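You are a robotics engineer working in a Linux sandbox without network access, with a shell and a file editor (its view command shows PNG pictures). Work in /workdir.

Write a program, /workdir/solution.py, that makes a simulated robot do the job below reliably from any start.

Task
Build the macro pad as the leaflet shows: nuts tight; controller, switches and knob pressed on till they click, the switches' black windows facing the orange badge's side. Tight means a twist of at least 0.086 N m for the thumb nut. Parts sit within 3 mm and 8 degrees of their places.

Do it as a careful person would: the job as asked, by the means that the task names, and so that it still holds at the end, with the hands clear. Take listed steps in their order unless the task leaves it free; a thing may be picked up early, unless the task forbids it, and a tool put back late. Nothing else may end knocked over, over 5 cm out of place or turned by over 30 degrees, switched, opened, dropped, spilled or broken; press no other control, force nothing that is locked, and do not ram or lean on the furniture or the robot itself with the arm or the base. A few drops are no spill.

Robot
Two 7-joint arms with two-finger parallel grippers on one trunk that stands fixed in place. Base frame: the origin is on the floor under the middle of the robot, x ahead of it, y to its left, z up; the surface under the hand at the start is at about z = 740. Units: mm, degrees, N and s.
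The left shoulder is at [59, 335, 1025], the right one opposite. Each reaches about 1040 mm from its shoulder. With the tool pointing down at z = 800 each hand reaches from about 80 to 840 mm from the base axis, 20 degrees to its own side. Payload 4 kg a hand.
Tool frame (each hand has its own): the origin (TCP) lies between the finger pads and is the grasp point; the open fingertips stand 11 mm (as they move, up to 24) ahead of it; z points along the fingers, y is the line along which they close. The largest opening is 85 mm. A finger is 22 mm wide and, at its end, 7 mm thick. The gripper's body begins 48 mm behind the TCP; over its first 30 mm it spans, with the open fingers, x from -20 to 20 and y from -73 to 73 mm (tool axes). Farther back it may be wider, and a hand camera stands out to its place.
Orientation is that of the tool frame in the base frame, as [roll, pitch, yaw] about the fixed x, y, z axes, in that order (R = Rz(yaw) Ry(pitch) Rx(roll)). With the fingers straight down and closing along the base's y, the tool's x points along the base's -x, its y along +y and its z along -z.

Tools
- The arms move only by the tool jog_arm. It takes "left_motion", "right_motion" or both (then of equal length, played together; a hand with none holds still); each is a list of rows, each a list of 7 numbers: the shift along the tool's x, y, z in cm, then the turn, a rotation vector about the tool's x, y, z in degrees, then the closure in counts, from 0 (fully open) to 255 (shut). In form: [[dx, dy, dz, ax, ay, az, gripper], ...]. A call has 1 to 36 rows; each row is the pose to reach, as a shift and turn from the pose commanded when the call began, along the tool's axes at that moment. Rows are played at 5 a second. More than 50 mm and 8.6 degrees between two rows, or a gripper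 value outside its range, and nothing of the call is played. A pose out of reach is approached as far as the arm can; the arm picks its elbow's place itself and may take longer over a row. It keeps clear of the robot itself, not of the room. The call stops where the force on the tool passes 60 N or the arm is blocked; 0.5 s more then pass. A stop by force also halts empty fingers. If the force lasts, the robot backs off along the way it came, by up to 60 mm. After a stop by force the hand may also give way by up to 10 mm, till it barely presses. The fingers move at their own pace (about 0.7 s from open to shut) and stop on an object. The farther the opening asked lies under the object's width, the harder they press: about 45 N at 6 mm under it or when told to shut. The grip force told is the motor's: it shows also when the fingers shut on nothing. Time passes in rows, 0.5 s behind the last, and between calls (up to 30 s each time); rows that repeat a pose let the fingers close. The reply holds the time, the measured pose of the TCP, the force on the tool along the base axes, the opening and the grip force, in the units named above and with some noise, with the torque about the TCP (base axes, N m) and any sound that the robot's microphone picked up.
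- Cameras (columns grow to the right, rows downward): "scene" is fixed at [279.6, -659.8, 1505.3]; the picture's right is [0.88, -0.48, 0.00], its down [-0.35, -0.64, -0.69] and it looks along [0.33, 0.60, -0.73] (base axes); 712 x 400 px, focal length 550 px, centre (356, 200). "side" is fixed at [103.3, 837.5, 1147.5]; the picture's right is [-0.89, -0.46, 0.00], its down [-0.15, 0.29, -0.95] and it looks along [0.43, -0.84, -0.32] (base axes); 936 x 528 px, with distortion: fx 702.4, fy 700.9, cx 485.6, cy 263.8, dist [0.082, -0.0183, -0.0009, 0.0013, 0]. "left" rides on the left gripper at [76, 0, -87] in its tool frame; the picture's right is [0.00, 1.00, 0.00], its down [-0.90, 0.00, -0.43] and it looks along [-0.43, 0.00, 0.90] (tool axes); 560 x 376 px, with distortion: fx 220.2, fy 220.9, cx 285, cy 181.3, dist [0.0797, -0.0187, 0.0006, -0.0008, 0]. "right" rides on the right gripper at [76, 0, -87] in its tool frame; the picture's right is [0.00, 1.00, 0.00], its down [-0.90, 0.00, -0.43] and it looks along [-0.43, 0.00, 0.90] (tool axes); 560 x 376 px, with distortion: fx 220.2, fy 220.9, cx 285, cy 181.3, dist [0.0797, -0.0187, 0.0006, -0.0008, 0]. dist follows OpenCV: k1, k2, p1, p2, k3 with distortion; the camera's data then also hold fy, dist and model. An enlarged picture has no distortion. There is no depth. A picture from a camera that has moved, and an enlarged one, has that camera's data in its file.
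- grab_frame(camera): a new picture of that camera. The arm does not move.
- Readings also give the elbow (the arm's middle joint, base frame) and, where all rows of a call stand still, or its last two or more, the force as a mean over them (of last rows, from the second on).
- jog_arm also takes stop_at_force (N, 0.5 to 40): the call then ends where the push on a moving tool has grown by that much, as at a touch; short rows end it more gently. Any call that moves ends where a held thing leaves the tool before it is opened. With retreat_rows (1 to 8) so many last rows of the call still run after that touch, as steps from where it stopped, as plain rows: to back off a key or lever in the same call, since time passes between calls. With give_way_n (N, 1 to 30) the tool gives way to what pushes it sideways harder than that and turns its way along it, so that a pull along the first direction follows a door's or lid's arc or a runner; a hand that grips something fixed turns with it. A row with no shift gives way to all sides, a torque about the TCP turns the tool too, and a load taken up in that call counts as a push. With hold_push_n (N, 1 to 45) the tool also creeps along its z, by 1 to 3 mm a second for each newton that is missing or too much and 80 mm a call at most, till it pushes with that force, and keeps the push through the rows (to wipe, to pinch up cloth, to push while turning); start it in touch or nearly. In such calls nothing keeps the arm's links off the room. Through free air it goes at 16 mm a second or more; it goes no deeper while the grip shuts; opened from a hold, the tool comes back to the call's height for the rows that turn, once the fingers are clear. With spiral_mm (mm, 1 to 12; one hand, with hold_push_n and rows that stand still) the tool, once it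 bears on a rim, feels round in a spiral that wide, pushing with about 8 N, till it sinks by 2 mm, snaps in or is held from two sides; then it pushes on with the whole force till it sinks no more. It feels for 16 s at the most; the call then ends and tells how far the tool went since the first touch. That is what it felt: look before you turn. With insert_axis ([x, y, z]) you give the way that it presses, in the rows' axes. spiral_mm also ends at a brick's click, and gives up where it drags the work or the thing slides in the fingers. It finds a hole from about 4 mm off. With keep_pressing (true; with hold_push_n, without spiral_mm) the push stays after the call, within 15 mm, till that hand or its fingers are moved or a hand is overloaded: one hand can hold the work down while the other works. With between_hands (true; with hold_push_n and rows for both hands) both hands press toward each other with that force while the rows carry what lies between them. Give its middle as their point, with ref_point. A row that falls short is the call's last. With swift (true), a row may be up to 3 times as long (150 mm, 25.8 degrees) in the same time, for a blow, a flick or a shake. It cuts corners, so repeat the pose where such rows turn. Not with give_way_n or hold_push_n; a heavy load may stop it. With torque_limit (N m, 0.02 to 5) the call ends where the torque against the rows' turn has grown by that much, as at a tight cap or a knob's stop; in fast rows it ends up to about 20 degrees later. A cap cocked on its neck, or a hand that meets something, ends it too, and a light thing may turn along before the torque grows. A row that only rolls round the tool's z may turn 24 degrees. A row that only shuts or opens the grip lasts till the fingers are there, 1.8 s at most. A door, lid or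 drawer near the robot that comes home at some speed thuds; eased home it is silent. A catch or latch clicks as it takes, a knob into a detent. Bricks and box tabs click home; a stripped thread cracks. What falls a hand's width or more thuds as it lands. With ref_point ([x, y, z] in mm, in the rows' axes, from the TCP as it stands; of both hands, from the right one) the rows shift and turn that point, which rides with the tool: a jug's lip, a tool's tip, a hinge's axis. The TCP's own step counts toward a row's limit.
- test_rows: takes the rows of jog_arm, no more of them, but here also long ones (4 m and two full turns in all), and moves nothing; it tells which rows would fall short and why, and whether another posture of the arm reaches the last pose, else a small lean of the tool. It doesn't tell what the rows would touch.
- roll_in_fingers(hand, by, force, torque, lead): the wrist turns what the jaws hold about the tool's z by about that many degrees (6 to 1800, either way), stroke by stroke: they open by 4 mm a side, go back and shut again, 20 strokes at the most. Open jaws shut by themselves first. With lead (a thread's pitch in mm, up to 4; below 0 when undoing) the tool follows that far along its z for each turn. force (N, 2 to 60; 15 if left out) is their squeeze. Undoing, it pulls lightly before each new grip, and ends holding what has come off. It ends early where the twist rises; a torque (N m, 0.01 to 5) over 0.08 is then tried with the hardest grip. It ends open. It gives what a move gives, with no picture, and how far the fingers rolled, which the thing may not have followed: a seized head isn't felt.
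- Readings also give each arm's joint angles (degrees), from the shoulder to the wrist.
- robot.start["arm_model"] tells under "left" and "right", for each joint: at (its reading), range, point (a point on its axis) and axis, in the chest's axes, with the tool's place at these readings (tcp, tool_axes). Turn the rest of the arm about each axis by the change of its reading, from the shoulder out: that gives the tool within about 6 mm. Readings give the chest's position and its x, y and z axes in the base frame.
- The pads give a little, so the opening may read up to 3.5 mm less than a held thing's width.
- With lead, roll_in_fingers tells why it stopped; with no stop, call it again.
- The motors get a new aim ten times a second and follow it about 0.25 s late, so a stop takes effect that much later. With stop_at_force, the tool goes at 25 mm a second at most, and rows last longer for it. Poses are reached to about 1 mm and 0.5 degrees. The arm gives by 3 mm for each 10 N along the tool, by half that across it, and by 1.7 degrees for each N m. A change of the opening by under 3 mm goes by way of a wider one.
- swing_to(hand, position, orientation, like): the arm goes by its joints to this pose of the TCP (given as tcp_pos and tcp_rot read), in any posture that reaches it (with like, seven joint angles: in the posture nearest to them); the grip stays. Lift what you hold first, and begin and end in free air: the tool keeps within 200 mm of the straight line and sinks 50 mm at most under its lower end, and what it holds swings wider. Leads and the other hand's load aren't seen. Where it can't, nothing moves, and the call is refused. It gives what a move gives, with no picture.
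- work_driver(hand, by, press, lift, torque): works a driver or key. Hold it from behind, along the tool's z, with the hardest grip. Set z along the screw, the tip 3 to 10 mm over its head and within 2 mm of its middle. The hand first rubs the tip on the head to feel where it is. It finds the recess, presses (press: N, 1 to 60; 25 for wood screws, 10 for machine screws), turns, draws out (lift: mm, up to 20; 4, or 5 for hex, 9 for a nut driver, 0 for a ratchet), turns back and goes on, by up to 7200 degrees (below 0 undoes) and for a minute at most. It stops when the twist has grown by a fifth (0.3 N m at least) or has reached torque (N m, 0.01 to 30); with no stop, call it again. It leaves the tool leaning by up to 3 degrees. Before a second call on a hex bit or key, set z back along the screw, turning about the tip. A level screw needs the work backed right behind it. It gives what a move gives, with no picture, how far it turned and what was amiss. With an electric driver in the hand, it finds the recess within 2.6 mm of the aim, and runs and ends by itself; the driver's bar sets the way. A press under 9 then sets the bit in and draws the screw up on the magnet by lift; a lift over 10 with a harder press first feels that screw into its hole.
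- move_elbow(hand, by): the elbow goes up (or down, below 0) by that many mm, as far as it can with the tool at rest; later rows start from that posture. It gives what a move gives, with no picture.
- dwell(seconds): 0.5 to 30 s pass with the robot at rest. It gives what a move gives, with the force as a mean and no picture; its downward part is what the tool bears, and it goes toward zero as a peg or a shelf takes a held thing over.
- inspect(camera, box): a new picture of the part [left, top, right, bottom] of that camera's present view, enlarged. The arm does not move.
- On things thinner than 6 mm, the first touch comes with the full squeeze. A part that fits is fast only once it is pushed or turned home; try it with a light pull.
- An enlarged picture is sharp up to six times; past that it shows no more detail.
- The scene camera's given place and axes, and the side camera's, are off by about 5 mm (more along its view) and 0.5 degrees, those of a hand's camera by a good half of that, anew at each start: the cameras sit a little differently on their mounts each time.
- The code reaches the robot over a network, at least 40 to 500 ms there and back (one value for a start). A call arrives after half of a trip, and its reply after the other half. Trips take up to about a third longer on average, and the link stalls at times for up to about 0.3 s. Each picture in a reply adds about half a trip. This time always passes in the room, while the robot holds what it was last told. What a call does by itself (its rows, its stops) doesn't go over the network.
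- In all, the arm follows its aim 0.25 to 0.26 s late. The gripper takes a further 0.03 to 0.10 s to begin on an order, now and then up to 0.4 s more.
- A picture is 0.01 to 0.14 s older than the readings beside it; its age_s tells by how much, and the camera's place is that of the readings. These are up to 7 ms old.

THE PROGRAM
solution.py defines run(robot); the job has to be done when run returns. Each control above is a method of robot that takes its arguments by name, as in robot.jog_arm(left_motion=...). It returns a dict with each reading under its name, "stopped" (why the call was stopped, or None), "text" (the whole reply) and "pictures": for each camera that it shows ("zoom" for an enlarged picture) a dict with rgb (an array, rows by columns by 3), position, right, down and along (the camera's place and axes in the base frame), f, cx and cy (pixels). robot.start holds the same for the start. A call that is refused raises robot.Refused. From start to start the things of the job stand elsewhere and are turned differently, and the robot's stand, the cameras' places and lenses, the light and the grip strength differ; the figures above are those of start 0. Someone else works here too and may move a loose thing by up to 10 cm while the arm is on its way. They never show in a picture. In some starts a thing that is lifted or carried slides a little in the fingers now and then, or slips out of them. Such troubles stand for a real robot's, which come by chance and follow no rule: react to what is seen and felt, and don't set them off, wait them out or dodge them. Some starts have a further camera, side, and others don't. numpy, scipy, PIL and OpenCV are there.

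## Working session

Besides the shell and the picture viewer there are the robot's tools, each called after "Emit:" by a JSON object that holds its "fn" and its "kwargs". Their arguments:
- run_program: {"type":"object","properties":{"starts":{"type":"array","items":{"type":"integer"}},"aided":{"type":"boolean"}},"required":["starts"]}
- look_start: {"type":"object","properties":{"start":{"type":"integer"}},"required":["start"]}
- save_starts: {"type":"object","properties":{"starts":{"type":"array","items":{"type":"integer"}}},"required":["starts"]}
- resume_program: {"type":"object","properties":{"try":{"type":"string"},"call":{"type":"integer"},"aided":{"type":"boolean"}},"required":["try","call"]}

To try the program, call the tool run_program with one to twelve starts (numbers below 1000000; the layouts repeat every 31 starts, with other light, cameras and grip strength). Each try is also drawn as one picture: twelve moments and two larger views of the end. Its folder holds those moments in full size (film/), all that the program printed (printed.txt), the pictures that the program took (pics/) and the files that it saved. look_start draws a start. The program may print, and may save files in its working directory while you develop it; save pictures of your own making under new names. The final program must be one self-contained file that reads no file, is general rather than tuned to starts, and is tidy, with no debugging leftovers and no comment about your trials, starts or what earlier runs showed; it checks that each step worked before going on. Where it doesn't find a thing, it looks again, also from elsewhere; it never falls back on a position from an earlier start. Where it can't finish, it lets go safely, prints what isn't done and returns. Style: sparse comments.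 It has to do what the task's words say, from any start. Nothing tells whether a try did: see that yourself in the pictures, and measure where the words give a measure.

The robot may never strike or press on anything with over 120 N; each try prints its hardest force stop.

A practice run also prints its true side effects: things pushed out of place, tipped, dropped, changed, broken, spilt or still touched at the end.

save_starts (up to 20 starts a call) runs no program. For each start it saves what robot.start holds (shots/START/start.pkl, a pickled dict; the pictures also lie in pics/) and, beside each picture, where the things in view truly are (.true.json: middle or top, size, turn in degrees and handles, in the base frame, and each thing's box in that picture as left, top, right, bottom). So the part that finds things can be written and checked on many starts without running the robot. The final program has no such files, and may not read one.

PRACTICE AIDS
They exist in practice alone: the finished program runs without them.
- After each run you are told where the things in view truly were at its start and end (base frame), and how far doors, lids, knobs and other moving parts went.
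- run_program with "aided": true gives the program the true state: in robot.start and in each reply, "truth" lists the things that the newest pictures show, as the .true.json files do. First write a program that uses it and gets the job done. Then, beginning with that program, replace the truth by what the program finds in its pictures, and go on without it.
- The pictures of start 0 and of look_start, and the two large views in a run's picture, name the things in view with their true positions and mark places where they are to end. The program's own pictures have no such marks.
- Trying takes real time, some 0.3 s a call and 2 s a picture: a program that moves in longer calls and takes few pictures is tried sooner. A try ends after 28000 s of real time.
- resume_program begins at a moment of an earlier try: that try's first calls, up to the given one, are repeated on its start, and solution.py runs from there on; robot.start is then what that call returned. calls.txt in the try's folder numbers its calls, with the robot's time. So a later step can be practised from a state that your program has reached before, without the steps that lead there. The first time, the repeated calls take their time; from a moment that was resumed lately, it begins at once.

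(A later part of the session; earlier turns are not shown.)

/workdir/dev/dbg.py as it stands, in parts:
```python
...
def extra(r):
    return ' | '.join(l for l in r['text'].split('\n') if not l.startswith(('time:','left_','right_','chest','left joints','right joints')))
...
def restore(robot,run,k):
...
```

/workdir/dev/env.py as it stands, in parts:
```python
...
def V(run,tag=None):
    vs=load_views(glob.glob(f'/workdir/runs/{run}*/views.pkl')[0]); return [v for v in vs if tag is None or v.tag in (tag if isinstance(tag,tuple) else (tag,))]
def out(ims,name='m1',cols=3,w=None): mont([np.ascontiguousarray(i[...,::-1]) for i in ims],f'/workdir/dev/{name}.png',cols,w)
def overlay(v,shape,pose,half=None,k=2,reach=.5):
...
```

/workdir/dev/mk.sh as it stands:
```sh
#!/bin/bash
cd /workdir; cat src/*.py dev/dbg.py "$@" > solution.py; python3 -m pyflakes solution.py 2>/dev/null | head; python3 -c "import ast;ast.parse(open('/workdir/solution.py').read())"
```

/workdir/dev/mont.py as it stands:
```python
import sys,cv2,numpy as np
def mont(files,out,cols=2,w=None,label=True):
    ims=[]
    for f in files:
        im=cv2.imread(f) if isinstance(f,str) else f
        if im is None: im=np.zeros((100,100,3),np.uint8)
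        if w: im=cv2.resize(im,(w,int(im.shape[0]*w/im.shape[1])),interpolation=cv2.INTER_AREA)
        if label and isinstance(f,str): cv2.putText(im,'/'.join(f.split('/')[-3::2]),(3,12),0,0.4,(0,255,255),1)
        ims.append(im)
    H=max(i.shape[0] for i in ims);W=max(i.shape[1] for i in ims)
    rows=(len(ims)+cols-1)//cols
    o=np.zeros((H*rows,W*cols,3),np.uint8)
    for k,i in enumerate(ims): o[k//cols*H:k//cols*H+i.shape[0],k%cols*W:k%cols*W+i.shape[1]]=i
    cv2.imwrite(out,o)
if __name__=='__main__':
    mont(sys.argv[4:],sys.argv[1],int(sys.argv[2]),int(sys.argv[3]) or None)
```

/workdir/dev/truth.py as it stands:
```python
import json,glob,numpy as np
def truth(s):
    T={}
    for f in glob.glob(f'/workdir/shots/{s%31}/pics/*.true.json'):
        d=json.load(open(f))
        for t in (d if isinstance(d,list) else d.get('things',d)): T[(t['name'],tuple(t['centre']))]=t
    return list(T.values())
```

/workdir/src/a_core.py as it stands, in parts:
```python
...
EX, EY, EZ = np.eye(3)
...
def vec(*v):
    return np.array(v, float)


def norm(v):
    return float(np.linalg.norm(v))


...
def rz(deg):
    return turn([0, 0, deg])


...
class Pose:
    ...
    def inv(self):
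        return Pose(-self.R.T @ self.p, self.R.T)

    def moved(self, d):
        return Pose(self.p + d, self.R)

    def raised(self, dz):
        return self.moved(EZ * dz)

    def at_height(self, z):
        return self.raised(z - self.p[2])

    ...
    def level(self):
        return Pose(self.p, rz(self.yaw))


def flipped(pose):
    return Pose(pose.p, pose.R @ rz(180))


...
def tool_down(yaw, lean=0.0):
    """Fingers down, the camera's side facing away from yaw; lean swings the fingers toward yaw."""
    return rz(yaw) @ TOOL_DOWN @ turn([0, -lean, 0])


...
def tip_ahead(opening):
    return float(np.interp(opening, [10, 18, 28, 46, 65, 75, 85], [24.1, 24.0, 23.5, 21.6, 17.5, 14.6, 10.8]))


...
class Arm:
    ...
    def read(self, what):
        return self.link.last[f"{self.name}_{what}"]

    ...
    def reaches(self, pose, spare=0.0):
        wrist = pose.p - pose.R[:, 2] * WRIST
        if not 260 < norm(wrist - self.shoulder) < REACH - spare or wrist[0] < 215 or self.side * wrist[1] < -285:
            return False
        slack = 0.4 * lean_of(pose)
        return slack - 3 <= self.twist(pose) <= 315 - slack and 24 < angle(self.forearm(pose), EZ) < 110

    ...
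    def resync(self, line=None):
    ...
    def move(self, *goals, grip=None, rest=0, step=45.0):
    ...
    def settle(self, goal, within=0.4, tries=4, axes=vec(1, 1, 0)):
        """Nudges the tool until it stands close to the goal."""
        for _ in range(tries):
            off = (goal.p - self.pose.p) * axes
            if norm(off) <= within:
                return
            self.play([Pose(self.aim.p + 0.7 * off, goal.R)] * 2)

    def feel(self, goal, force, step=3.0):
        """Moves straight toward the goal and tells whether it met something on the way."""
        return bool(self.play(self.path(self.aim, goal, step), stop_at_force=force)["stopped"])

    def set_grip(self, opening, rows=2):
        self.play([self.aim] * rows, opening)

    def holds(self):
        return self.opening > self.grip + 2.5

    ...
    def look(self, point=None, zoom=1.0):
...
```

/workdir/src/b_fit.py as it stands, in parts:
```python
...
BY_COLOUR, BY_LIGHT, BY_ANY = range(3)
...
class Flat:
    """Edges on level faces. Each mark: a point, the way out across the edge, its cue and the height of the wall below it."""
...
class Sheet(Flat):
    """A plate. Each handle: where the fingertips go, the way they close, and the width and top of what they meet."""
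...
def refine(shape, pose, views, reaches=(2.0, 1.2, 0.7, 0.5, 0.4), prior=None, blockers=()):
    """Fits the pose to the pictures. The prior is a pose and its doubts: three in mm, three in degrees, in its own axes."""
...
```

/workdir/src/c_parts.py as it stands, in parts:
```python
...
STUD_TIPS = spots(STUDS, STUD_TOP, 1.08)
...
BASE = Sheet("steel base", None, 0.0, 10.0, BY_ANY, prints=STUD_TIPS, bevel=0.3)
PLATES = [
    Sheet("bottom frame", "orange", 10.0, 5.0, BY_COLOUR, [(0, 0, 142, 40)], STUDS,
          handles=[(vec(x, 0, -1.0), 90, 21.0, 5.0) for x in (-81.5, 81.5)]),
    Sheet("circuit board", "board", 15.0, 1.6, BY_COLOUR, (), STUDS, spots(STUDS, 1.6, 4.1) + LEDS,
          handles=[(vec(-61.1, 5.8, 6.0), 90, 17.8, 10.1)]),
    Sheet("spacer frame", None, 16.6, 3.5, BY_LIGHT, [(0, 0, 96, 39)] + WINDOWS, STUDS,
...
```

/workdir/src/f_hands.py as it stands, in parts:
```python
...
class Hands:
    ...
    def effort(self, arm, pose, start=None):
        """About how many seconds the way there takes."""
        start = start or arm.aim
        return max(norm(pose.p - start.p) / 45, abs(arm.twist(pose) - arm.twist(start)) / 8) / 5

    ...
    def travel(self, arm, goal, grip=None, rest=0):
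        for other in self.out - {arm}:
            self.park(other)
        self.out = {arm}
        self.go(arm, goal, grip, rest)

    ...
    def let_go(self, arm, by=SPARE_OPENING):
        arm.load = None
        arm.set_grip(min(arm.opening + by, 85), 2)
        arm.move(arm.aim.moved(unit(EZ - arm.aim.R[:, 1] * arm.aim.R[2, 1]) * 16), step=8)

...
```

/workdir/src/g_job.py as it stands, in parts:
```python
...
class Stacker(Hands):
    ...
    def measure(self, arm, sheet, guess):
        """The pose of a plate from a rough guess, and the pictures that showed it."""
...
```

Emit:
{"fn": "run_program", "kwargs": {"starts": [7]}}

```text
start 7: the program ran to its end; ended at 184 s after 105 calls; force stops 0; side effects: none; picture: runs/023_start7/film.png
truly, at the start (base frame, mm): steel base middle [694.0, 30.0, 754.0], turned 61.0 degrees; bottom frame middle [770.0, 256.0, 754.0], turned -89.0 degrees; pad circuit board middle [572.0, 3.0, 750.0], turned 84.0 degrees; spacer frame middle [600.0, 254.0, 754.0], turned -89.0 degrees; switch plate middle [855.0, 257.0, 753.0], turned -89.0 degrees; thumb nut middle [650.0, -233.0, 749.0], turned -103.0 degrees; thumb nut middle [502.0, 120.0, 745.0], turned -152.0 degrees; thumb nut middle [356.0, -106.0, 745.0], turned -147.0 degrees; thumb nut middle [692.0, -92.0, 745.0], turned 41.0 degrees; plug-in controller middle [435.0, -6.0, 746.0], turned 155.0 degrees; pad switch middle [688.0, -247.0, 751.0], turned 52.0 degrees; pad switch middle [717.0, -145.0, 751.0], turned 98.0 degrees; pad switch middle [494.0, -61.0, 747.0], turned -180.0 degrees; pad switch middle [503.0, -206.0, 755.0], turned 81.0 degrees; pad switch middle [643.0, -159.0, 751.0], turned 6.0 degrees; pad switch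 middle [479.0, 74.0, 747.0], turned -35.0 degrees
truly, at the end (base frame, mm): steel base middle [695.0, 30.0, 754.0], turned 61.0 degrees; bottom frame middle [770.0, 256.0, 754.0], turned -89.0 degrees; pad circuit board middle [576.0, 2.0, 750.0], turned 84.0 degrees; spacer frame middle [600.0, 254.0, 754.0], turned -89.0 degrees; switch plate middle [855.0, 257.0, 753.0], turned -89.0 degrees; thumb nut middle [650.0, -233.0, 749.0], turned -103.0 degrees; thumb nut middle [502.0, 120.0, 745.0], turned -152.0 degrees; thumb nut middle [356.0, -106.0, 745.0], turned -147.0 degrees; thumb nut middle [692.0, -92.0, 745.0], turned 41.0 degrees; plug-in controller middle [435.0, -6.0, 746.0], turned 155.0 degrees; pad switch middle [688.0, -247.0, 751.0], turned 52.0 degrees; pad switch middle [717.0, -145.0, 751.0], turned 98.0 degrees; pad switch middle [494.0, -61.0, 747.0], turned -180.0 degrees; pad switch middle [503.0, -206.0, 755.0], turned 81.0 degrees; pad switch middle [643.0, -159.0, 751.0], turned 6.0 degrees; pad switch middle [479.0, 74.0, 747.0], turned -35.0 degrees
t hand): the force on the tool changed by as much as was asked; the commanded pose now lies on the row's line, as far along as th
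closed off [ 1.41 -0.85 -4.14] F [ 0.35 -0.47  2.88] o 51.2 g 0.2 
lifted off [  0.39  -1.04 -16.34] F [-0.4 -0.9 -0.1] o 51.2 g 0.0 
[115 114s] circuit board <[575.84   2.39 739.54] tilt 0.5 yaw 84.0> scores [0.97, 0.55] from guess [ 1.23 -0.5   0.03]
58.5 2 52 jump down off [-0.52 -0.11 -0.5 ] F [ 0.2 -0.1  1.5] o 59.4 g 0.2 stopped in row 10 (left hand): the force on the tool changed by as much as was asked; the commanded pose now lies on the row's line, as far along as t
closed off [ 0.28 -1.1  -3.3 ] F [ 0.16 -0.13  3.34] o 52.7 g 0.3 
lifted off [ -0.76  -0.49 -15.4 ] F [ 0.3 -0.2  0.2] o 51.9 g 0.1 
[128 135s] steel base <[694.25  29.65 739.43] tilt 0.0 yaw 61.0> scores [0.63, 0.52] from guess [ 0.25 -0.05 -0.57]
base off [ 0.12  0.33 -0.16] F [-1.4   0.7   1.08] o 56.2 g 38.2 
up off [-0.77  0.37 -9.56] F [-0.22  0.07 -6.29] o 56.2 g 37.8 
step 10 (0, 0, 40) off [ -0.7    1.13 -48.86] F [-0.25 -0.04 -6.42] o 56.2 g 37.6 
step 10 (-60, 0, 0) off [ 29.68  52.43 -50.36] F [-0.22 -0.24 -6.63] o 56.2 g 37.6 
step 10 (60, 0, 0) off [  0.34   0.32 -48.86] F [ 0.29 -0.04 -6.56] o 56.2 g 37.5 
step 10 (0, 0, -40) off [ -0.19  -0.64 -10.36] F [-0.06  0.16 -6.62] o 56.2 g 38.2 
 held <[ 0.68 -0.24  0.06] tilt 1.3 yaw 0.3>
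step 20 (0, 0, 40) off [ -0.01   0.29 -50.36] F [-0.19  0.06 -6.08] o 56.2 g 37.8 
step 20 (-60, 0, 0) off [ 28.83  53.59 -48.46] F [-0.52 -0.1  -6.55] o 56.2 g 37.4 
step 20 (60, 0, 0) off [ -0.39   0.84 -50.06] F [ 0.35 -0.02 -5.89] o 56.2 g 37.8 
step 20 (0, 0, -40) off [-0.4   0.62 -9.66] F [ 0.09 -0.3  -7.45] o 56.2 g 38.1 
 held <[ 0.69 -0.27  0.15] tilt 1.6 yaw 0.3>
step 30 (0, 0, 40) off [  0.08  -0.56 -49.86] F [ 0.    0.11 -6.21] o 56.2 g 38.2 
step 30 (-60, 0, 0) off [ 27.99  51.66 -48.26] F [-0.51  0.1  -6.48] o 56.2 g 37.4 
step 30 (60, 0, 0) off [  0.31  -1.6  -48.46] F [ 0.58  0.17 -6.19] o 56.2 g 37.9 
step 30 (0, 0, -40) off [-0.37 -0.77 -9.56] F [ 0.01 -0.15 -6.72] o 56.2 g 38.1 
 held <[ 0.79 -0.14 -3.14] tilt 1.7 yaw 0.2>
step 45 (0, 0, 40) off [ -1.33  -1.26 -53.76] F [-0.2   0.18 -6.24] o 56.2 g 37.5 
step 45 (-60, 0, 0) off [ 28.82  52.34 -50.56] F [-0.9   0.24 -6.49] o 56.2 g 37.2 
step 45 (60, 0, 0) off [ -0.31  -0.46 -50.66] F [ 0.25 -0.1  -6.22] o 56.2 g 37.8 
step 45 (0, 0, -40) off [ -0.94  -0.34 -10.26] F [-0.42  0.3  -5.98] o 56.2 g 37.1 
 held <[ 0.85 -0.24 -0.33] tilt 1.6 yaw 0.1>
```

```bash
cd /workdir; cut -c1-130 runs/023_start7/printed.txt | head -32
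```

```text
[55 9s] circuit board <[572.14   2.86 739.37] tilt 0.1 yaw 83.9> scores [0.98, 0.59] from guess [ 0.4   0.32 -0.63]
60 3 50 jump down off [ 0.52  0.59 -0.32] F [ 0.7 -0.3  0.4] o 60.2 g 0.2 stopped in row 10 (left hand): the force on the tool cha
closed off [ 1.15 -0.09 -3.82] F [-0.31  0.06  4.54] o 50.7 g 1.5 
lifted off [  0.19   0.32 -13.72] F [0.5 0.4 0.1] o 50.4 g 0.0 
[65 28s] circuit board <[572.11   3.28 739.22] tilt 0.2 yaw 84.0> scores [0.96, 0.57] from guess [-0.03  0.43 -0.15]
60 8 50 jump down off [ 0.24 -0.42 -0.42] F [0.  0.1 1. ] o 60.4 g 0.4 stopped in row 11 (left hand): the force on the tool change
closed off [ 1.   -0.8  -3.92] F [-0.06 -0.49  4.34] o 51.0 g 1.6 
lifted off [ -0.19  -0.68 -13.72] F [-0.3  0.5 -0.3] o 50.2 g 0.0 
[77 50s] circuit board <[572.65   3.51 739.21] tilt 0.1 yaw 84.0> scores [0.96, 0.57] from guess [ 0.54  0.23 -0.  ]
64 3 46 ramp down off [ 0.05 -0.56 -0.38] F [ 0.4 -0.2  0.6] o 64.5 g 0.1 stopped in row 10 (left hand): the force on the tool cha
  60 off [ 0.32 -0.89 -1.48] F [ 0.02 -0.25  1.98] o 59.8 g 0.2 
  56 off [ 0.13 -0.77 -2.08] F [-0.45  0.08  3.49] o 56.5 g 0.1 
  52 off [ 0.73 -0.83 -4.18] F [-1.15  0.85  6.62] o 51.9 g 1.7 
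  48 off [ 1.3  -1.09 -5.18] F [-1.56  0.9   7.87] o 48.6 g 1.6 
closed off [ 1.3  -1.09 -5.18] F [-1.56  0.9   7.87] o 48.6 g 1.6 
lifted off [ -0.07   0.15 -14.28] F [-0.7  0.4  0. ] o 48.1 g 0.0 
[94 77s] circuit board <[573.85   3.08 739.11] tilt 0.8 yaw 83.8> scores [0.95, 0.56] from guess [ 1.21 -0.44 -0.11]
61 3 51 hold down off [ 0.31  0.32 -0.44] F [-1.   0.   1.4] o 61.2 g 0.2 stopped in row 10 (left hand): the force on the tool cha
closed off [ 0.92 -0.55 -4.04] F [0.37 0.05 3.3 ] o 51.0 g 0.6 
lifted off [  0.98   0.95 -16.14] F [-1.2 -0.2  0.4] o 51.0 g 0.1 
[104 95s] circuit board <[574.6    2.89 739.51] tilt 0.4 yaw 84.0> scores [0.98, 0.57] from guess [ 0.75 -0.18  0.41]
61 1.5 51 rise down off [ 0.61  0.14 -0.44] F [ 0.1 -0.4  1.3] o 61.1 g 0.3 stopped in row 9 (left hand): the force on the tool ch
closed off [ 1.41 -0.85 -4.14] F [ 0.35 -0.47  2.88] o 51.2 g 0.2 
lifted off [  0.39  -1.04 -16.34] F [-0.4 -0.9 -0.1] o 51.2 g 0.0 
[115 114s] circuit board <[575.84   2.39 739.54] tilt 0.5 yaw 84.0> scores [0.97, 0.55] from guess [ 1.23 -0.5   0.03]
58.5 2 52 jump down off [-0.52 -0.11 -0.5 ] F [ 0.2 -0.1  1.5] o 59.4 g 0.2 stopped in row 10 (left hand): the force on the tool c
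closed off [ 0.28 -1.1  -3.3 ] F [ 0.16 -0.13  3.34] o 52.7 g 0.3 
lifted off [ -0.76  -0.49 -15.4 ] F [ 0.3 -0.2  0.2] o 51.9 g 0.1 
[128 135s] steel base <[694.25  29.65 739.43] tilt 0.0 yaw 61.0> scores [0.63, 0.52] from guess [ 0.25 -0.05 -0.57]
base off [ 0.12  0.33 -0.16] F [-1.4   0.7   1.08] o 56.2 g 38.2 
up off [-0.77  0.37 -9.56] F [-0.22  0.07 -6.29] o 56.2 g 37.8 
step 10 (0, 0, 40) off [ -0.7    1.13 -48.86] F [-0.25 -0.04 -6.42] o 56.2 g 37.6 
```

```bash
cd /workdir
sed -i 's/np.interp(opening, \[10, 18, 28, 46, 65, 75, 85\], \[24.1, 24.0, 23.5, 21.6, 17.5, 14.6, 10.8\])/np.interp(opening, [10, 18, 28, 46, 56, 65, 75, 85], [24.1, 24.0, 23.5, 21.6, 19.8, 17.7, 14.6, 10.8])/' src/a_core.py
cat > /tmp/main.py <<'E'
def run(robot):
    job=restore(robot,'021_start7',3); arm=job.arms[0]
    for a in job.arms: a.resync(); a.grip=a.opening
    job.out=set(job.arms)
    P=PLATES[1]; pose=Pose((571.74,2.54,740),rz(83.9)); T=job.table
    def sh(t): print(t,'off',arm.pose.p-tool.p,'F',arm.force,'o',arm.opening,'g',arm.read('grip_force'),extra(arm.link.last)[:50])
    for lean,close in ((-52,46),(-52,52),(-60,50),(-40,50),(None,0)):
        pose,views=job.measure(arm,P,pose); pose=pose.level().at_height(T)
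        if lean is None:
            tool=min((Pose(pose((-61.1,5.8,4+24)),tool_down(pose.yaw+w)) for w in (90,-90)),key=lambda q:job.effort(arm,q)); pre=26
        else:
            pre=61
            opts=[]
            for w in (0,180):
                R=tool_down(pose.yaw+w,lean); low=vec(-11,0,tip_ahead(pre)); low=min((low,low*vec(-1,1,1)),key=lambda q:(R@q)[2])
                opts.append(Pose(pose((2,0,0))-R@low,R))
            tool=next(q for q in opts if arm.reaches(q))
        job.travel(arm,tool.raised(15),pre,rest=1); arm.settle(tool.raised(15))
        arm.feel(tool.raised(-6 if lean else 0),3,2); sh(f'{lean} {close} down')
        arm.set_grip(close,3); sh('closed')
        arm.move(arm.aim.raised(14),step=7,rest=1); sh('lifted')
        if arm.holds():
            arm.move(arm.aim.raised(30),rest=1); arm.move(arm.aim.moved(EX*40));arm.move(arm.aim.moved(-EX*40),rest=2); sh('shaken')
            v=arm.look(None,1); g=pose.raised(43); f=refine(P,g,[v],(5,3,2,1,.5))
            print(' held', g.inv()@f[0],f[1])
            arm.move(arm.aim.raised(-25)); arm.feel(arm.aim.raised(-25),2.5,3)
        job.let_go(arm)
    print(' '*500)
E
dev/mk.sh /tmp/main.py
```

```text
(no output)
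```

Emit:
{"fn": "run_program", "kwargs": {"starts": [7]}}

```text
start 7: the program crashed; ended at 57 s after 30 calls; force stops 0; side effects: none; picture: runs/024_start7/film.png
truly, at the start (base frame, mm): steel base middle [694.0, 30.0, 754.0], turned 61.0 degrees; bottom frame middle [770.0, 256.0, 754.0], turned -89.0 degrees; pad circuit board middle [572.0, 3.0, 750.0], turned 84.0 degrees; spacer frame middle [600.0, 254.0, 754.0], turned -89.0 degrees; switch plate middle [855.0, 257.0, 753.0], turned -89.0 degrees; thumb nut middle [650.0, -233.0, 749.0], turned -103.0 degrees; thumb nut middle [502.0, 120.0, 745.0], turned -152.0 degrees; thumb nut middle [356.0, -106.0, 745.0], turned -147.0 degrees; thumb nut middle [692.0, -92.0, 745.0], turned 41.0 degrees; plug-in controller middle [435.0, -6.0, 746.0], turned 155.0 degrees; pad switch middle [688.0, -247.0, 751.0], turned 52.0 degrees; pad switch middle [717.0, -145.0, 751.0], turned 98.0 degrees; pad switch middle [494.0, -61.0, 747.0], turned -180.0 degrees; pad switch middle [503.0, -206.0, 755.0], turned 81.0 degrees; pad switch middle [643.0, -159.0, 751.0], turned 6.0 degrees; pad switch middle [479.0, 74.0, 747.0], turned -35.0 degrees
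truly, at the end (base frame, mm): steel base middle [694.0, 30.0, 754.0], turned 61.0 degrees; bottom frame middle [770.0, 256.0, 754.0], turned -89.0 degrees; pad circuit board middle [575.0, 7.0, 750.0], turned 85.0 degrees; spacer frame middle [600.0, 254.0, 754.0], turned -89.0 degrees; switch plate middle [855.0, 257.0, 753.0], turned -89.0 degrees; thumb nut middle [650.0, -233.0, 749.0], turned -103.0 degrees; thumb nut middle [502.0, 120.0, 745.0], turned -152.0 degrees; thumb nut middle [356.0, -106.0, 745.0], turned -147.0 degrees; thumb nut middle [692.0, -92.0, 745.0], turned 41.0 degrees; plug-in controller middle [435.0, -6.0, 746.0], turned 155.0 degrees; pad switch middle [688.0, -247.0, 751.0], turned 52.0 degrees; pad switch middle [717.0, -145.0, 751.0], turned 98.0 degrees; pad switch middle [494.0, -61.0, 747.0], turned -180.0 degrees; pad switch middle [503.0, -206.0, 755.0], turned 81.0 degrees; pad switch middle [643.0, -159.0, 751.0], turned 6.0 degrees; pad switch middle [479.0, 74.0, 747.0], turned -35.0 degrees
[55 8s] circuit board <[572.14   2.8  739.43] tilt 0.1 yaw 83.9> scores [0.98, 0.6] from guess [ 0.4   0.26 -0.57]
-52 46 down off [ 0.31 -0.36  0.26] F [1.1 0.8 1.2] o 60.9 g 0.1 stopped in row 10 (left hand): the force on the to
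closed off [ 0.01 -0.86  1.16] F [0.26 0.26 2.47] o 56.0 g 30.9 
lifted off [-0.59 -0.46 13.26] F [ 0.2  0.5 -0.5] o 56.0 g 30.8 
shaken off [ 0.21 -0.06 44.46] F [-0.74  0.37 -0.35] o 56.0 g 37.6 
 held <[-0.39 -0.65 -0.62] tilt 1.0 yaw 0.1> 0.8363544138660562
[71 39s] circuit board <[573.51   2.6  739.53] tilt 0.6 yaw 84.0> scores [0.96, 0.55] from guess [ 1.37 -0.2  -0.27]
-52 52 down off [ 0.85 -0.55  0.36] F [0.5 1.  1.1] o 61.2 g 0.2 stopped in row 10 (left hand): the force on the to
closed off [ 0.55 -0.75  0.96] F [-0.41  0.71  1.93] o 56.0 g 11.0 
lifted off [ 0.95  0.15 13.46] F [-0.2  0.9 -0.2] o 56.0 g 11.1 
Traceback (most recent call last):
  File "solution.py", line 2061, in run
    arm.move(arm.aim.raised(30),rest=1); arm.move(arm.aim.moved(EX*40));arm.move(arm.aim.moved(-EX*40),rest=2); sh('shaken')
    ~~~~~~~~^^^^^^^^^^^^^^^^^^^^^^^^^^^
  File "solution.py", line 340, in move
    raise Setback(f"the {self.name} hand did not get there: {reply['stopped'] or 'out of reach'}")
<run_path>.Setback: the left hand did not get there: stopped in row 2 (left hand): the held thing left the tool; the commanded pose is now the measured one
```

```bash
cd /workdir; cut -c1-150 runs/024_start7/printed.txt | head -40
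```

```text
[55 8s] circuit board <[572.14   2.8  739.43] tilt 0.1 yaw 83.9> scores [0.98, 0.6] from guess [ 0.4   0.26 -0.57]
-52 46 down off [ 0.31 -0.36  0.26] F [1.1 0.8 1.2] o 60.9 g 0.1 stopped in row 10 (left hand): the force on the to
closed off [ 0.01 -0.86  1.16] F [0.26 0.26 2.47] o 56.0 g 30.9 
lifted off [-0.59 -0.46 13.26] F [ 0.2  0.5 -0.5] o 56.0 g 30.8 
shaken off [ 0.21 -0.06 44.46] F [-0.74  0.37 -0.35] o 56.0 g 37.6 
 held <[-0.39 -0.65 -0.62] tilt 1.0 yaw 0.1> 0.8363544138660562
[71 39s] circuit board <[573.51   2.6  739.53] tilt 0.6 yaw 84.0> scores [0.96, 0.55] from guess [ 1.37 -0.2  -0.27]
-52 52 down off [ 0.85 -0.55  0.36] F [0.5 1.  1.1] o 61.2 g 0.2 stopped in row 10 (left hand): the force on the to
closed off [ 0.55 -0.75  0.96] F [-0.41  0.71  1.93] o 56.0 g 11.0 
lifted off [ 0.95  0.15 13.46] F [-0.2  0.9 -0.2] o 56.0 g 11.1 
Traceback (most recent call last):
  File "solution.py", line 2061, in run
    arm.move(arm.aim.raised(30),rest=1); arm.move(arm.aim.moved(EX*40));arm.move(arm.aim.moved(-EX*40),rest=2); sh('shaken')
    ~~~~~~~~^^^^^^^^^^^^^^^^^^^^^^^^^^^
  File "solution.py", line 340, in move
    raise Setback(f"the {self.name} hand did not get there: {reply['stopped'] or 'out of reach'}")
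<run_path>.Setback: the left hand did not get there: stopped in row 2 (left hand): the held thing left the tool; the commanded pose is now the measure
```

```bash
cd /workdir; cat src/d_chart.py; cat dev/mock.py
```

```text
# ---------------------------------------------------------------- what lies where

TABLE_TINT = vec(0.955, 1.012, 1.033)


def white_gains(views):
    tint = np.median([np.median(view.rgb.reshape(-1, 3), 0) for view in views], 0)
    return np.clip(TABLE_TINT / (tint / tint.mean()), 0.85, 1.18)


def components(mask):
    n, label, stats, middles = cv2.connectedComponentsWithStats(mask.astype(np.uint8), connectivity=4)
    return label, [(k, stats[k], middles[k]) for k in range(1, n)]


class Sighting:
    """A small thing in a picture, with the odds of its being each kind of part."""

    def __init__(self, point, odds, quality, leeway=16):
        self.point, self.odds, self.quality, self.leeway = point, odds, quality, leeway


def ramp(value, low, high):
    return float(np.clip((value - low) / (high - low), 0, 1))


def bore_contrast(view, point):
    """How much the surroundings of the point look like an even bright ring round a dark hole."""
    grid = level_grid(point, point[2], 0.6, 45)
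    light, paint = view.sample(grid, light_map(view))[0], view.sample(grid, paint_map(view, "brass"))[0]
    r = np.linalg.norm(level_grid((0, 0), 0, 0.6, 25), axis=2)
    hole, ring = ((mask / mask.sum()).astype(np.float32) for mask in (r < 1.4, (r > 3.4) & (r < 6.6)))
    mean = cv2.filter2D(light, -1, ring)
    spread = np.sqrt(np.maximum(cv2.filter2D(light * light, -1, ring) - mean * mean, 0))
    contrast = (mean - cv2.filter2D(light, -1, hole)) / (spread + 0.04) * cv2.filter2D(paint, -1, ring)
    return float(contrast[12:-12, 12:-12].max())


def spot_things(view, table):
    scale = pixels_per_mm(view)
    masks = {colour: paint_map(view, colour) > 0.5 for colour in ("brass", "green", "red")}
    masks["yellow"] = masks["brass"] & (paint_map(view, "lemon") > 0.5)
    masks["dark"] = dark_mask(view)
    r = np.linalg.norm(level_grid((0, 0), 0, 0.8, 55), axis=2)
    found = []
    for colour in ("brass", "green", "red", "dark"):
        gap, thin = (int(mm * scale + 0.5) for mm in ((5.0, 4.5) if colour == "dark" else (1.0, 2.3)))
        label, parts = components(grow(shrink(grow(masks[colour], gap), gap + thin), thin))
        for k, (left, top, wide, high, count), middle in parts:
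            point = view.on_level(middle, table + 10)
            pixel = (point - view.pos) @ view.axes[2] / view.f[0]
            if not 30 < count * pixel ** 2 < 1100 or max(wide, high) * pixel > 52 or view.margin(np.array([[left, top], [left + wide, top + high]])).min() < 3:
                continue
            if not unblocked(view, point + drum((7, 0), sides=6)).all():
                continue
            seen = {name: view.sample(level_grid(point, point[2], 0.8, 55), mask.astype(np.uint8))[0] for name, mask in masks.items()}
            area = {name: mask[r < 13].sum() * 0.64 for name, mask in seen.items()}
            alone = {name: 1 - 0.9 * ramp(mask[(r > 16) & (r < 21)].mean(), 0.03, 0.3) for name, mask in seen.items()}
            short, long = sorted(np.multiply(cv2.minAreaRect(np.argwhere(label == k))[1], pixel))
            odds = {}
            if colour == "brass":
                odds[NUT] = (0.15 * ramp(area["brass"], 60, 140) + 0.85 * ramp(bore_contrast(view, point), 2.5, 6)) * alone["brass"]
            if colour == "red":
                odds[KNOB] = ramp(area["red"], 30, 220) * alone["red"]
            if colour == "dark":
                odds[CONTROLLER] = 0.1 + 0.9 * ramp(long, 22, 30) * ramp(short, 11, 15) * (1 - ramp(area["yellow"] + area["green"], 40, 90))
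            for shape in (YELLOW, GREEN):
                fill = 0.75 * ramp(area[shape.colour], 5, 130) + 0.25 * ramp(area["dark"], 20, 160) * (colour == "dark" or area[shape.colour] > 5)
                odds[shape] = fill * alone[shape.colour] * (1 - 0.8 * max(odds.get(NUT, 0), odds.get(CONTROLLER, 0)))
            slant = norm((point - view.pos)[:2]) / (view.pos[2] - table)
            twin = next((s for s in found if norm(point - s.point) < 11), None)
            if twin:
                twin.odds = {**odds, **twin.odds}
            else:
                found.append(Sighting(point, odds, min(view.margin(middle) * pixel, 22) / 20 - slant))
    return found


class Chart:
    """The table from above, pieced together from the hand cameras' pictures."""
    STEP = 2.0
    LAYERS = ("edge", "paper", "orange", "board", "blue")

    def __init__(self, table, views):
        self.table = table
        self.grid = level_grid((600, 0), table + 8, self.STEP, 401, 621)
        self.quality = np.full(self.grid.shape[:2], -np.inf)
        self.layer = {name: np.zeros(self.grid.shape[:2], np.float32) for name in self.LAYERS}
        self.views, self.sightings = list(views), []
        for view in views:
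            self.paste(view)
        self.cards = self.find_cards()
        self.find_bare()
        for seen in sorted((s for view in views for s in spot_things(view, table)), key=lambda s: -s.quality):
            if self.card_height(seen.point) <= 0 and all(norm(seen.point - s.point) > 15 for s in self.sightings):
                self.sightings.append(seen)

    def cell(self, points):
        index = np.round((np.asarray(points)[..., :2] - self.grid[0, 0, :2]) / self.STEP).astype(int)
        return tuple(np.moveaxis(np.clip(index, 0, vec(*self.quality.shape).astype(int) - 1), -1, 0))

    def paste(self, view):
        rgb = np.log(blur(view.rgb.astype(np.float32), 0.8 * pixels_per_mm(view)) + 12)
        warm = rgb[..., 0] - rgb[..., 2] - math.log(TABLE_TINT[0] / TABLE_TINT[2])
        paper = (warm > 0.045) & (rgb.max(2) - rgb.min(2) < 0.2) & (rgb.mean(2) > np.median(rgb) - 0.25)
        maps = [edge_map(view), paper.astype(np.float32)] + [paint_map(view, c) for c in self.LAYERS[2:]]
        away = self.grid - view.pos
        uv = view.project(self.grid)
        inside = view.margin(uv)
        quality = np.minimum(inside, 30) / 100 - np.hypot(away[..., 0], away[..., 1]) / -away[..., 2]
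        better = (inside > 4) & (away @ view.axes[2] > 0) & (quality > self.quality)
        better[better] = unblocked(view, self.grid[better])
        self.quality[better] = quality[better]
        for name, image in zip(self.LAYERS, maps):
            self.layer[name][better] = image[tuple(np.round(uv[better]).astype(int).T[::-1])]

    def find_bare(self):
        label, parts = components((self.layer["edge"] < 0.02) & np.isfinite(self.quality))
        bare = label == max(parts, key=lambda part: part[1][4])[0]
        specks, parts = components(~bare)
        bare |= np.isin(specks, [k for k, stats, _ in parts if stats[4] < 25])
        self.room = cv2.distanceTransform((bare & (self.card_height(self.grid) <= 0)).astype(np.uint8), cv2.DIST_L2, 5) * self.STEP

    def find_cards(self):
        """For each y, the x at which a card that leans away from the robot stands on the table."""
        label, parts = components(shrink(grow(self.layer["paper"] > 0.5, 1), 1))
        front = np.full(label.shape[1], 2000.0)
        for k, (left, top, wide, high, count), _ in parts:
            if self.grid[top + high - 1, 0, 0] > 900 and count > 600:
                edge = self.grid[(label == k).argmax(0)[left:left + wide], 0, 0]
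                front[left:left + wide] = np.minimum(front[left:left + wide], np.maximum(edge, np.percentile(edge, 30) - 15) + 2)
        return front

    def card_height(self, points, margin=0):
        front = cv2.erode(self.cards[None], np.ones((1, 1 + margin), np.uint8))[0]
        return (np.asarray(points)[..., 0] + margin - front[self.cell(points)[1]]) * 1.9

    def forget(self, point, radius=13):
        self.sightings = [s for s in self.sightings if norm((s.point - point)[:2]) > radius]

    def occupy(self, pose):
        self.room = np.minimum(self.room, np.maximum(beyond(pose, self.grid), 0))

    def sheet_guesses(self, sheet, count):
        """Places and turns at which the chart looks most like this plate."""
        if sheet is BASE:
            picture = np.clip(self.layer["edge"] / 0.05, 0, 1)
        else:
            picture = self.layer[sheet.colour or "paper"]
        x, y, _ = np.moveaxis(level_grid((0, 0), 0, self.STEP, 107), -1, 0)
        best, best_yaw = np.full(picture.shape, -1.0, np.float32), np.zeros(picture.shape)
        for yaw in range(0, 180, 4):
            c, s = math.cos(math.radians(yaw)), math.sin(math.radians(yaw))
            u, v = np.abs(c * x + s * y), np.abs(c * y - s * x)
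            out = np.maximum(u - HALF_LENGTH, v - HALF_WIDTH)
            if sheet is BASE:
                plus, minus = np.abs(out - 1) < 3, ((out < -6) & (u < 72)) | ((out > 9) & (out < 13))
            else:
                window = (u < sheet.hollow[0] - 3) & (v < sheet.hollow[1] - 3)
                plus, minus = (out < 0) & ~window, window | ((out > 3) & (out < 9))
            fit = cv2.filter2D(picture, -1, (plus / plus.sum() - minus / minus.sum()).astype(np.float32), borderType=cv2.BORDER_CONSTANT)
            best_yaw[fit > best] = yaw
            best = np.maximum(best, fit)
        best[self.card_height(self.grid) > 0] = -1
        guesses = []
        while len(guesses) < count and best.max() > 0.15:
            at = np.unravel_index(best.argmax(), best.shape)
            guesses.append((float(best[at]), Pose(self.grid[at], rz(best_yaw[at]))))
            best[np.linalg.norm(self.grid - self.grid[at], axis=2) < 30] = -1
        return guesses

    def find_sheet(self, sheet, besides=()):
        """The plate's pose as far as the chart's pictures tell it, or None."""
        found = []
        for likeness, guess in self.sheet_guesses(sheet, 6 if sheet is BASE else 3):
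            if any(norm((guess.p - other.p)[:2]) < 25 for other in besides):
                continue
            views = [view for view in self.views if (view.margin(view.project(guess(box(70, 15, (0,))))) > 0).sum() >= 2]
            guess = guess.at_height(self.table + (0 if sheet is BASE else 8))
            doubt = (9, 9, 2, 1, 1, 9) if sheet is BASE else (9, 9, 6, 4, 4, 9)
            for start in (guess, flipped(guess)) if views else ():
                pose, score = refine(sheet, start, views, (8, 5, 3, 2, 1.5), (start, doubt))
                found.append((score + likeness, score, pose))
        best = max(found, key=lambda f: f[0], default=None)
        note(sheet.name, "chart", best and (round(best[0] - best[1], 2), round(best[1], 2), best[2]))
        return best[2] if best and best[0] > 0.5 else None


class Clutter:
    """Rough heights of whatever lies round a part, from pictures taken from above."""

    def __init__(self, views, corners, table, half):
        self.table = table
        self.grid = level_grid(corners.mean(0), table + 9, 1.0, 2 * half + 1)
        self.height = np.zeros(self.grid.shape[:2])
        self.vivid = np.zeros(self.grid.shape[:2], bool)
        nearest = np.full(self.height.shape, np.inf)
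        for view in views:
            scale = pixels_per_mm(view)
            own = cv2.fillConvexPoly(np.zeros(view.rgb.shape[:2], np.uint8), cv2.convexHull(view.project(corners).astype(np.int32)), 1)
            vivid = np.max([paint_map(view, colour) for colour in ("brass", "green", "red")], 0) > 0.5
            vivid = grow(shrink(vivid, int(scale)), int(2 * scale))
            tall = vivid | grow(shrink(dark_mask(view), int(3 * scale)), int(3 * scale))
            image = np.dstack([np.where(tall, 16, 11 * np.clip((edge_map(view) - 0.035) / 0.04, 0, 1)), vivid])
            image[grow(own, int(2.6 * scale))] = 0
            seen, inside = view.sample(self.grid, image.astype(np.float32))
            away = np.where(inside > 2, np.linalg.norm((self.grid - view.pos)[..., :2], axis=2), np.inf)
            better = away < nearest
            nearest[better], self.height[better], self.vivid[better] = away[better], seen[better, 0], seen[better, 1] > 0.5

    def add_plate(self, pose, top):
        surface = pose.p[2] - self.table + top - (self.grid - pose.p)[..., :2] @ pose.R[:2, 2]
        self.height = np.where(beyond(pose, self.grid) < 1, surface + 8 * self.vivid, self.height)

    def cost(self, points):
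        """How deep these points sink into other things, on average."""
        index = np.clip(np.round(points[:, :2] - self.grid[0, 0, :2]).astype(int), 0, len(self.height) - 1)
        return float(np.clip(self.height[tuple(index.T)] + self.table - points[:, 2], 0, 6).mean())
import sys,os
os.chdir('/tmp')
exec(open('/workdir/dev/env.py').read())
from truth import truth
class Mock:
    class Refused(Exception): pass
    def __init__(s,n):
        s.start=pickle.load(open(f'/workdir/shots/{n%31}/start.pkl','rb')); s.r={k:v for k,v in s.start.items() if k!='pictures'}
        s.pose={h:Pose(s.r[h+'_tcp_pos'],Rotation.from_euler('xyz',s.r[h+'_tcp_rot'],degrees=True).as_matrix()) for h in('left','right')}
        s.r['right_joint angles']=s.r['left_joint angles']=[0,30,0,90,0,70,17]; s.width=0; s.job=None; s.tw={}; s.bad=0
    def jog_arm(s,**k):
        for h in ('left','right'):
            rows=k.get(h+'_motion')
            if not rows: continue
            assert len(rows)<=36
            arm=next(a for a in s.job.arms if a.name==h)
            prev=s.pose[h]; base=prev
            for r in rows:
                q=base@Pose(vec(*r[:3])*10,turn(r[3:6]))
                assert norm(q.p-prev.p)<50 and norm(rotvec(q.R@prev.R.T))<8.6,(norm(q.p-prev.p),norm(rotvec(q.R@prev.R.T)))
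                t=arm.twist(q); t0=s.tw.get(h,t); t=t0+wrap(t-t0); s.tw[h]=t
                st=norm(q.p-q.R[:,2]*WRIST-arm.shoulder); b=angle(arm.forearm(q),EZ)
                if not -9<t<335 or st>729 or not 12<b<118: s.bad+=1; print('   BAD',h,q.p,round(t),round(st),round(b))
                prev=q
            s.pose[h]=q; s.r[h+'_tcp_pos']=q.p.tolist(); s.r[h+'_tcp_rot']=Rotation.from_matrix(q.R).as_euler('xyz',degrees=True).tolist()
            s.r[h+'_opening']=max((255-r[6])/3,s.width if s.width else 0)
        s.r['time']+=len(rows or k['left_motion'])/5+.8
        return {**s.r,'stopped':'x' if k.get('stop_at_force') in(3,) else None,'text':'snap' if k.get('stop_at_force')==8 else ''}
    def inspect(s,camera,box):
        s.r['time']+=2
        z=560/(box[2]-box[0]); return {'text':'','pictures':{'zoom':dict(rgb=np.full((376,560,3),128,np.uint8),f=220*z,cx=(285-box[0])*z,cy=(181-box[1])*z)}}
    def roll_in_fingers(s,**k): return {**s.r,'stopped':'x','text':'torque asked','fingers rolled':2100}
def trial(n,vs,small=True):
    m=Mock(n); job=Builder(m); m.job=job; T=truth(n)
    job.chart=Chart(740,vs); job.table=740.
    true={}
    for sh in PLATES+[BASE]:
        t=next(t for t in T if sh.name in t['name']); R=rz(t['yaw'])
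        if t['tilt']: R=R@turn([0,t['tilt']*(1 if R[0,0]>0 else -1),0])
        true[sh]=Pose((*t['centre'][:2],t['foot_top_z'][0]+(8.5 if t['tilt'] else 0)),R)
    def measure(arm,sheet,guess):
        print('   guess err',sheet.name,guess.p-true[sheet].p,wrap(guess.yaw-true[sheet].yaw,180)); return true[sheet],job.view_ends(arm,sheet,true[sheet])
    job.measure=measure
    take=job.take
    def take2(arm,thing,pose,grip): m.width=grip.width; take(arm,thing,pose,grip)
    job.take=take2
    let=job.let_go
    def let2(arm,*a):
        if arm.load in true: true[arm.load]=(arm.pose@arm.held).level().at_height(740)
        else: last[0]=(arm.pose@arm.held)
        m.width=0; let(arm,*a)
    job.let_go=let2; last=[None]
    globals()['refine']=lambda shape,pose,*a,**k:(pose,1. if pose.tilt<.1 and abs(pose.p[2]-740-getattr(shape,'seat',0))<.1 else .9)
    job.survey=lambda:None
    job.place_base()
    for sh in PLATES: job.lay_plate(sh)
    rng=np.random.default_rng(n)
    def find_part(slot):
        sh=slot.shape
        if last[0] is None:
            R=rz(rng.uniform(0,360))@turn([rng.choice([0,0,0,20,30,72,110,119,140]) if sh.folds==4 else 0,0,0])@rz(90*rng.integers(4))
            p=Pose((rng.uniform(340,760),rng.uniform(-420,265),0),R)
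            while beyond(job.pad,p.p+EZ*740)<25 or job.chart.card_height(p.p,25)>0: p=Pose((rng.uniform(340,830),rng.uniform(-420,265),0),R)
        else:
            p=last[0]
            if p.tilt<35: p=p.level()
        p=p.raised(740-p(sh.corners)[:,2].min()); last[0]=None
        print('  part',sh.name,p)
        arm=job.handiest(p.p,(job.pad@slot.pose).p); a=job.peek(arm,p.p,3.2); job.peek(arm,p.p,3.6,unlike=a); return arm,p,a
    job.find_part=find_part; job.feel_for_hole=lambda *a:None; job.press_at=lambda *a:(0,True)
    for slot in SLOTS if small else (): last[0]=None; job.fit_part(slot); m.width=0
    job.finish(); print('RESULT',n,'time',m.r['time'],'bad',m.bad)
_refine=refine
keys=[int(a) for a in sys.argv[1:]]
for n,vs in surveys(keys).items():
    refine=_refine
    try: trial(n,vs)
    except Exception: traceback.print_exc()
```

```bash
cd /workdir/dev; cat > t.py <<'E'
from env import *
ims=[]
for run,ks,g in (('021_start7',(24,25),Pose((694.03,29.68,739.41),rz(61.1))),('021_start13',(24,25),Pose((722.7,-8.31,739.31),rz(117))),('021_start0',(24,25),Pose((542.8,9.58,739.5),rz(-90)))):
    vs=V(run); vv=[vs[k] for k in ks]
    for q in (g,flipped(g)):
        p,s=refine(BASE,q,vv,(1.5,.8,.5),(q,(9,9,.3,.2,.2,9)))
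        print(run,p,s,refine(Flat(STUD_TIPS),p,vv,(.9,.6),(p,(.4,.4,.05,.02,.02,.3)))[1])
    p,s=refine(BASE,g,vv,(1.5,.8,.5),(g,(9,9,.3,.2,.2,9)))
    ims+=[overlay(v,BASE,p,k=1) for v in vv]
out(ims,cols=2)
E
python3 t.py
```

```text
021_start7 <[694.02  29.7  739.22] tilt 0.0 yaw 61.1> 0.7477151138186197 0.7359531281349933
021_start7 <[694.1   29.51 739.3 ] tilt 0.0 yaw -118.7> 0.5626119865158667 0.08192477943108488
021_start13 <[722.65  -8.33 739.09] tilt 0.1 yaw 117.1> 0.794772614853436 0.895544262175371
021_start13 <[722.75  -8.28 739.15] tilt 0.0 yaw -62.9> 0.5428750681649462 0.09317981680575638
021_start0 <[542.8    9.54 739.25] tilt 0.0 yaw -90.0> 0.8944802222754865 0.8054578605522402
021_start0 <[542.81   9.53 739.19] tilt 0.0 yaw 89.9> 0.6753738630214029 0.09625332422230921
```

View /workdir/dev/m1.png

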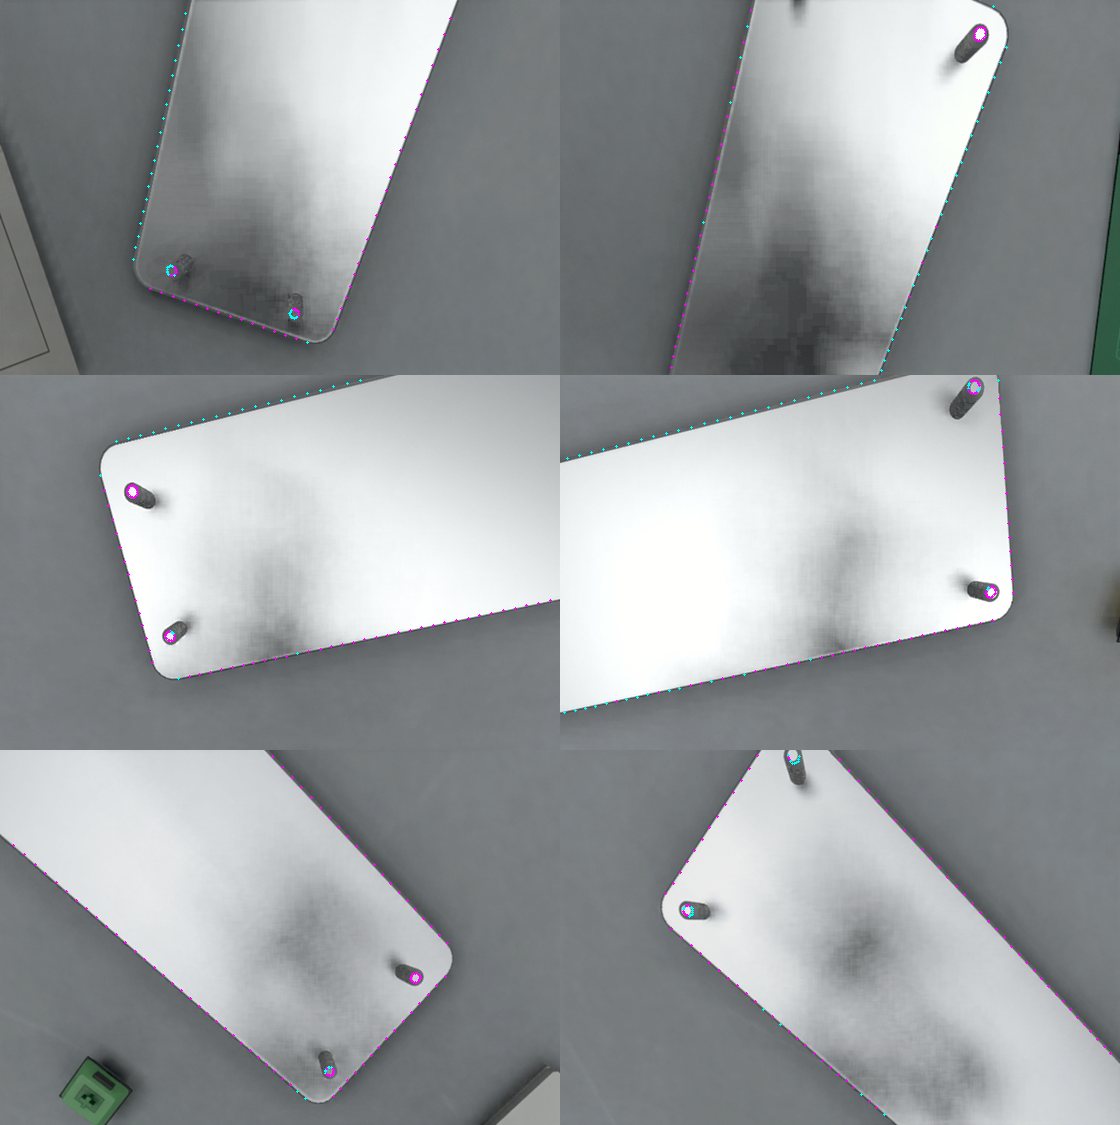

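```bash
cd /workdir/dev; cat > t.py <<'E'
from env import *
sets=[]
for run,ks,g in (('021_start7',(24,25),Pose((694.03,29.68,739.41),rz(61.1))),('021_start13',(24,25),Pose((722.7,-8.31,739.31),rz(117))),('021_start0',(24,25),Pose((542.8,9.58,739.5),rz(-90))),('021_start3',(24,25),Pose((648.26,77.48,739.5),rz(-176.9))),('021_start3',(26,27),Pose((397.63,4.4,739.5),rz(-102.2))),('021_start13',(26,27),Pose((433.63,33.53,739.5),rz(117)))):
    vs=V(run); sets.append(([vs[k] for k in ks],g.at_height(740)))
for bevel in (0,.3,.6,.9):
  for top in (7,8,9,10):
    B=Sheet("b",None,0,top,BY_ANY,bevel=bevel)
    r=[refine(B,g,vv,(1.5,.8,.5),(g,(9,9,.01,.01,.01,9))) for vv,g in sets]
    d=[p.inv()(refine(Flat(STUD_TIPS),p,vv,(.9,.6),(p,(4,4,.05,.02,.02,3)))[0].p)[:2] for (p,s),(vv,g) in zip(r,sets)]
    print(bevel,top,np.round([s for p,s in r],2),np.round(np.linalg.norm(d,axis=1),2))
E
python3 t.py
```

```text
0 7 [0.9  0.81 0.95 0.84 0.79 0.73] [0.2  0.33 0.23 0.16 0.05 0.18]
0 8 [0.67 0.69 0.83 0.64 0.6  0.62] [0.44 0.5  0.14 0.43 0.48 0.52]
0 9 [0.68 0.72 0.62 0.67 0.73 0.81] [0.73 0.81 0.16 0.66 0.79 0.74]
0 10 [0.82 0.76 0.54 0.64 0.57 0.59] [1.01 1.02 0.43 0.93 1.05 1.05]
0.3 7 [0.87 0.87 0.75 0.95 0.96 0.98] [0.2  0.39 0.64 0.24 0.27 0.27]
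0.3 8 [0.97 0.91 0.92 0.91 0.9  0.91] [0.05 0.15 0.32 0.11 0.03 0.02]
0.3 9 [0.83 0.76 0.95 0.83 0.77 0.69] [0.29 0.35 0.12 0.17 0.25 0.35]
0.3 10 [0.64 0.64 0.76 0.63 0.58 0.66] [0.56 0.58 0.09 0.57 0.63 0.62]
0.6 7 [0.7  0.73 0.54 0.69 0.8  0.7 ] [0.62 0.58 0.95 0.57 0.56 0.59]
0.6 8 [0.7  0.86 0.62 0.91 0.96 0.9 ] [0.36 0.43 0.68 0.29 0.33 0.33]
0.6 9 [0.92 0.93 0.81 0.94 0.96 0.98] [0.06 0.07 0.41 0.19 0.05 0.08]
0.6 10 [0.95 0.89 0.97 0.9  0.85 0.86] [0.21 0.12 0.1  0.1  0.2  0.17]
0.9 7 [0.51 0.57 0.4  0.57 0.59 0.59] [0.79 0.98 1.03 0.96 0.97 1.06]
0.9 8 [0.55 0.62 0.46 0.59 0.62 0.59] [0.52 0.74 0.97 0.7  0.63 0.76]
0.9 9 [0.67 0.77 0.56 0.76 0.85 0.74] [0.53 0.48 0.72 0.4  0.37 0.36]
0.9 10 [0.75 0.92 0.67 0.95 0.97 0.94] [0.26 0.04 0.47 0.19 0.13 0.14]
```

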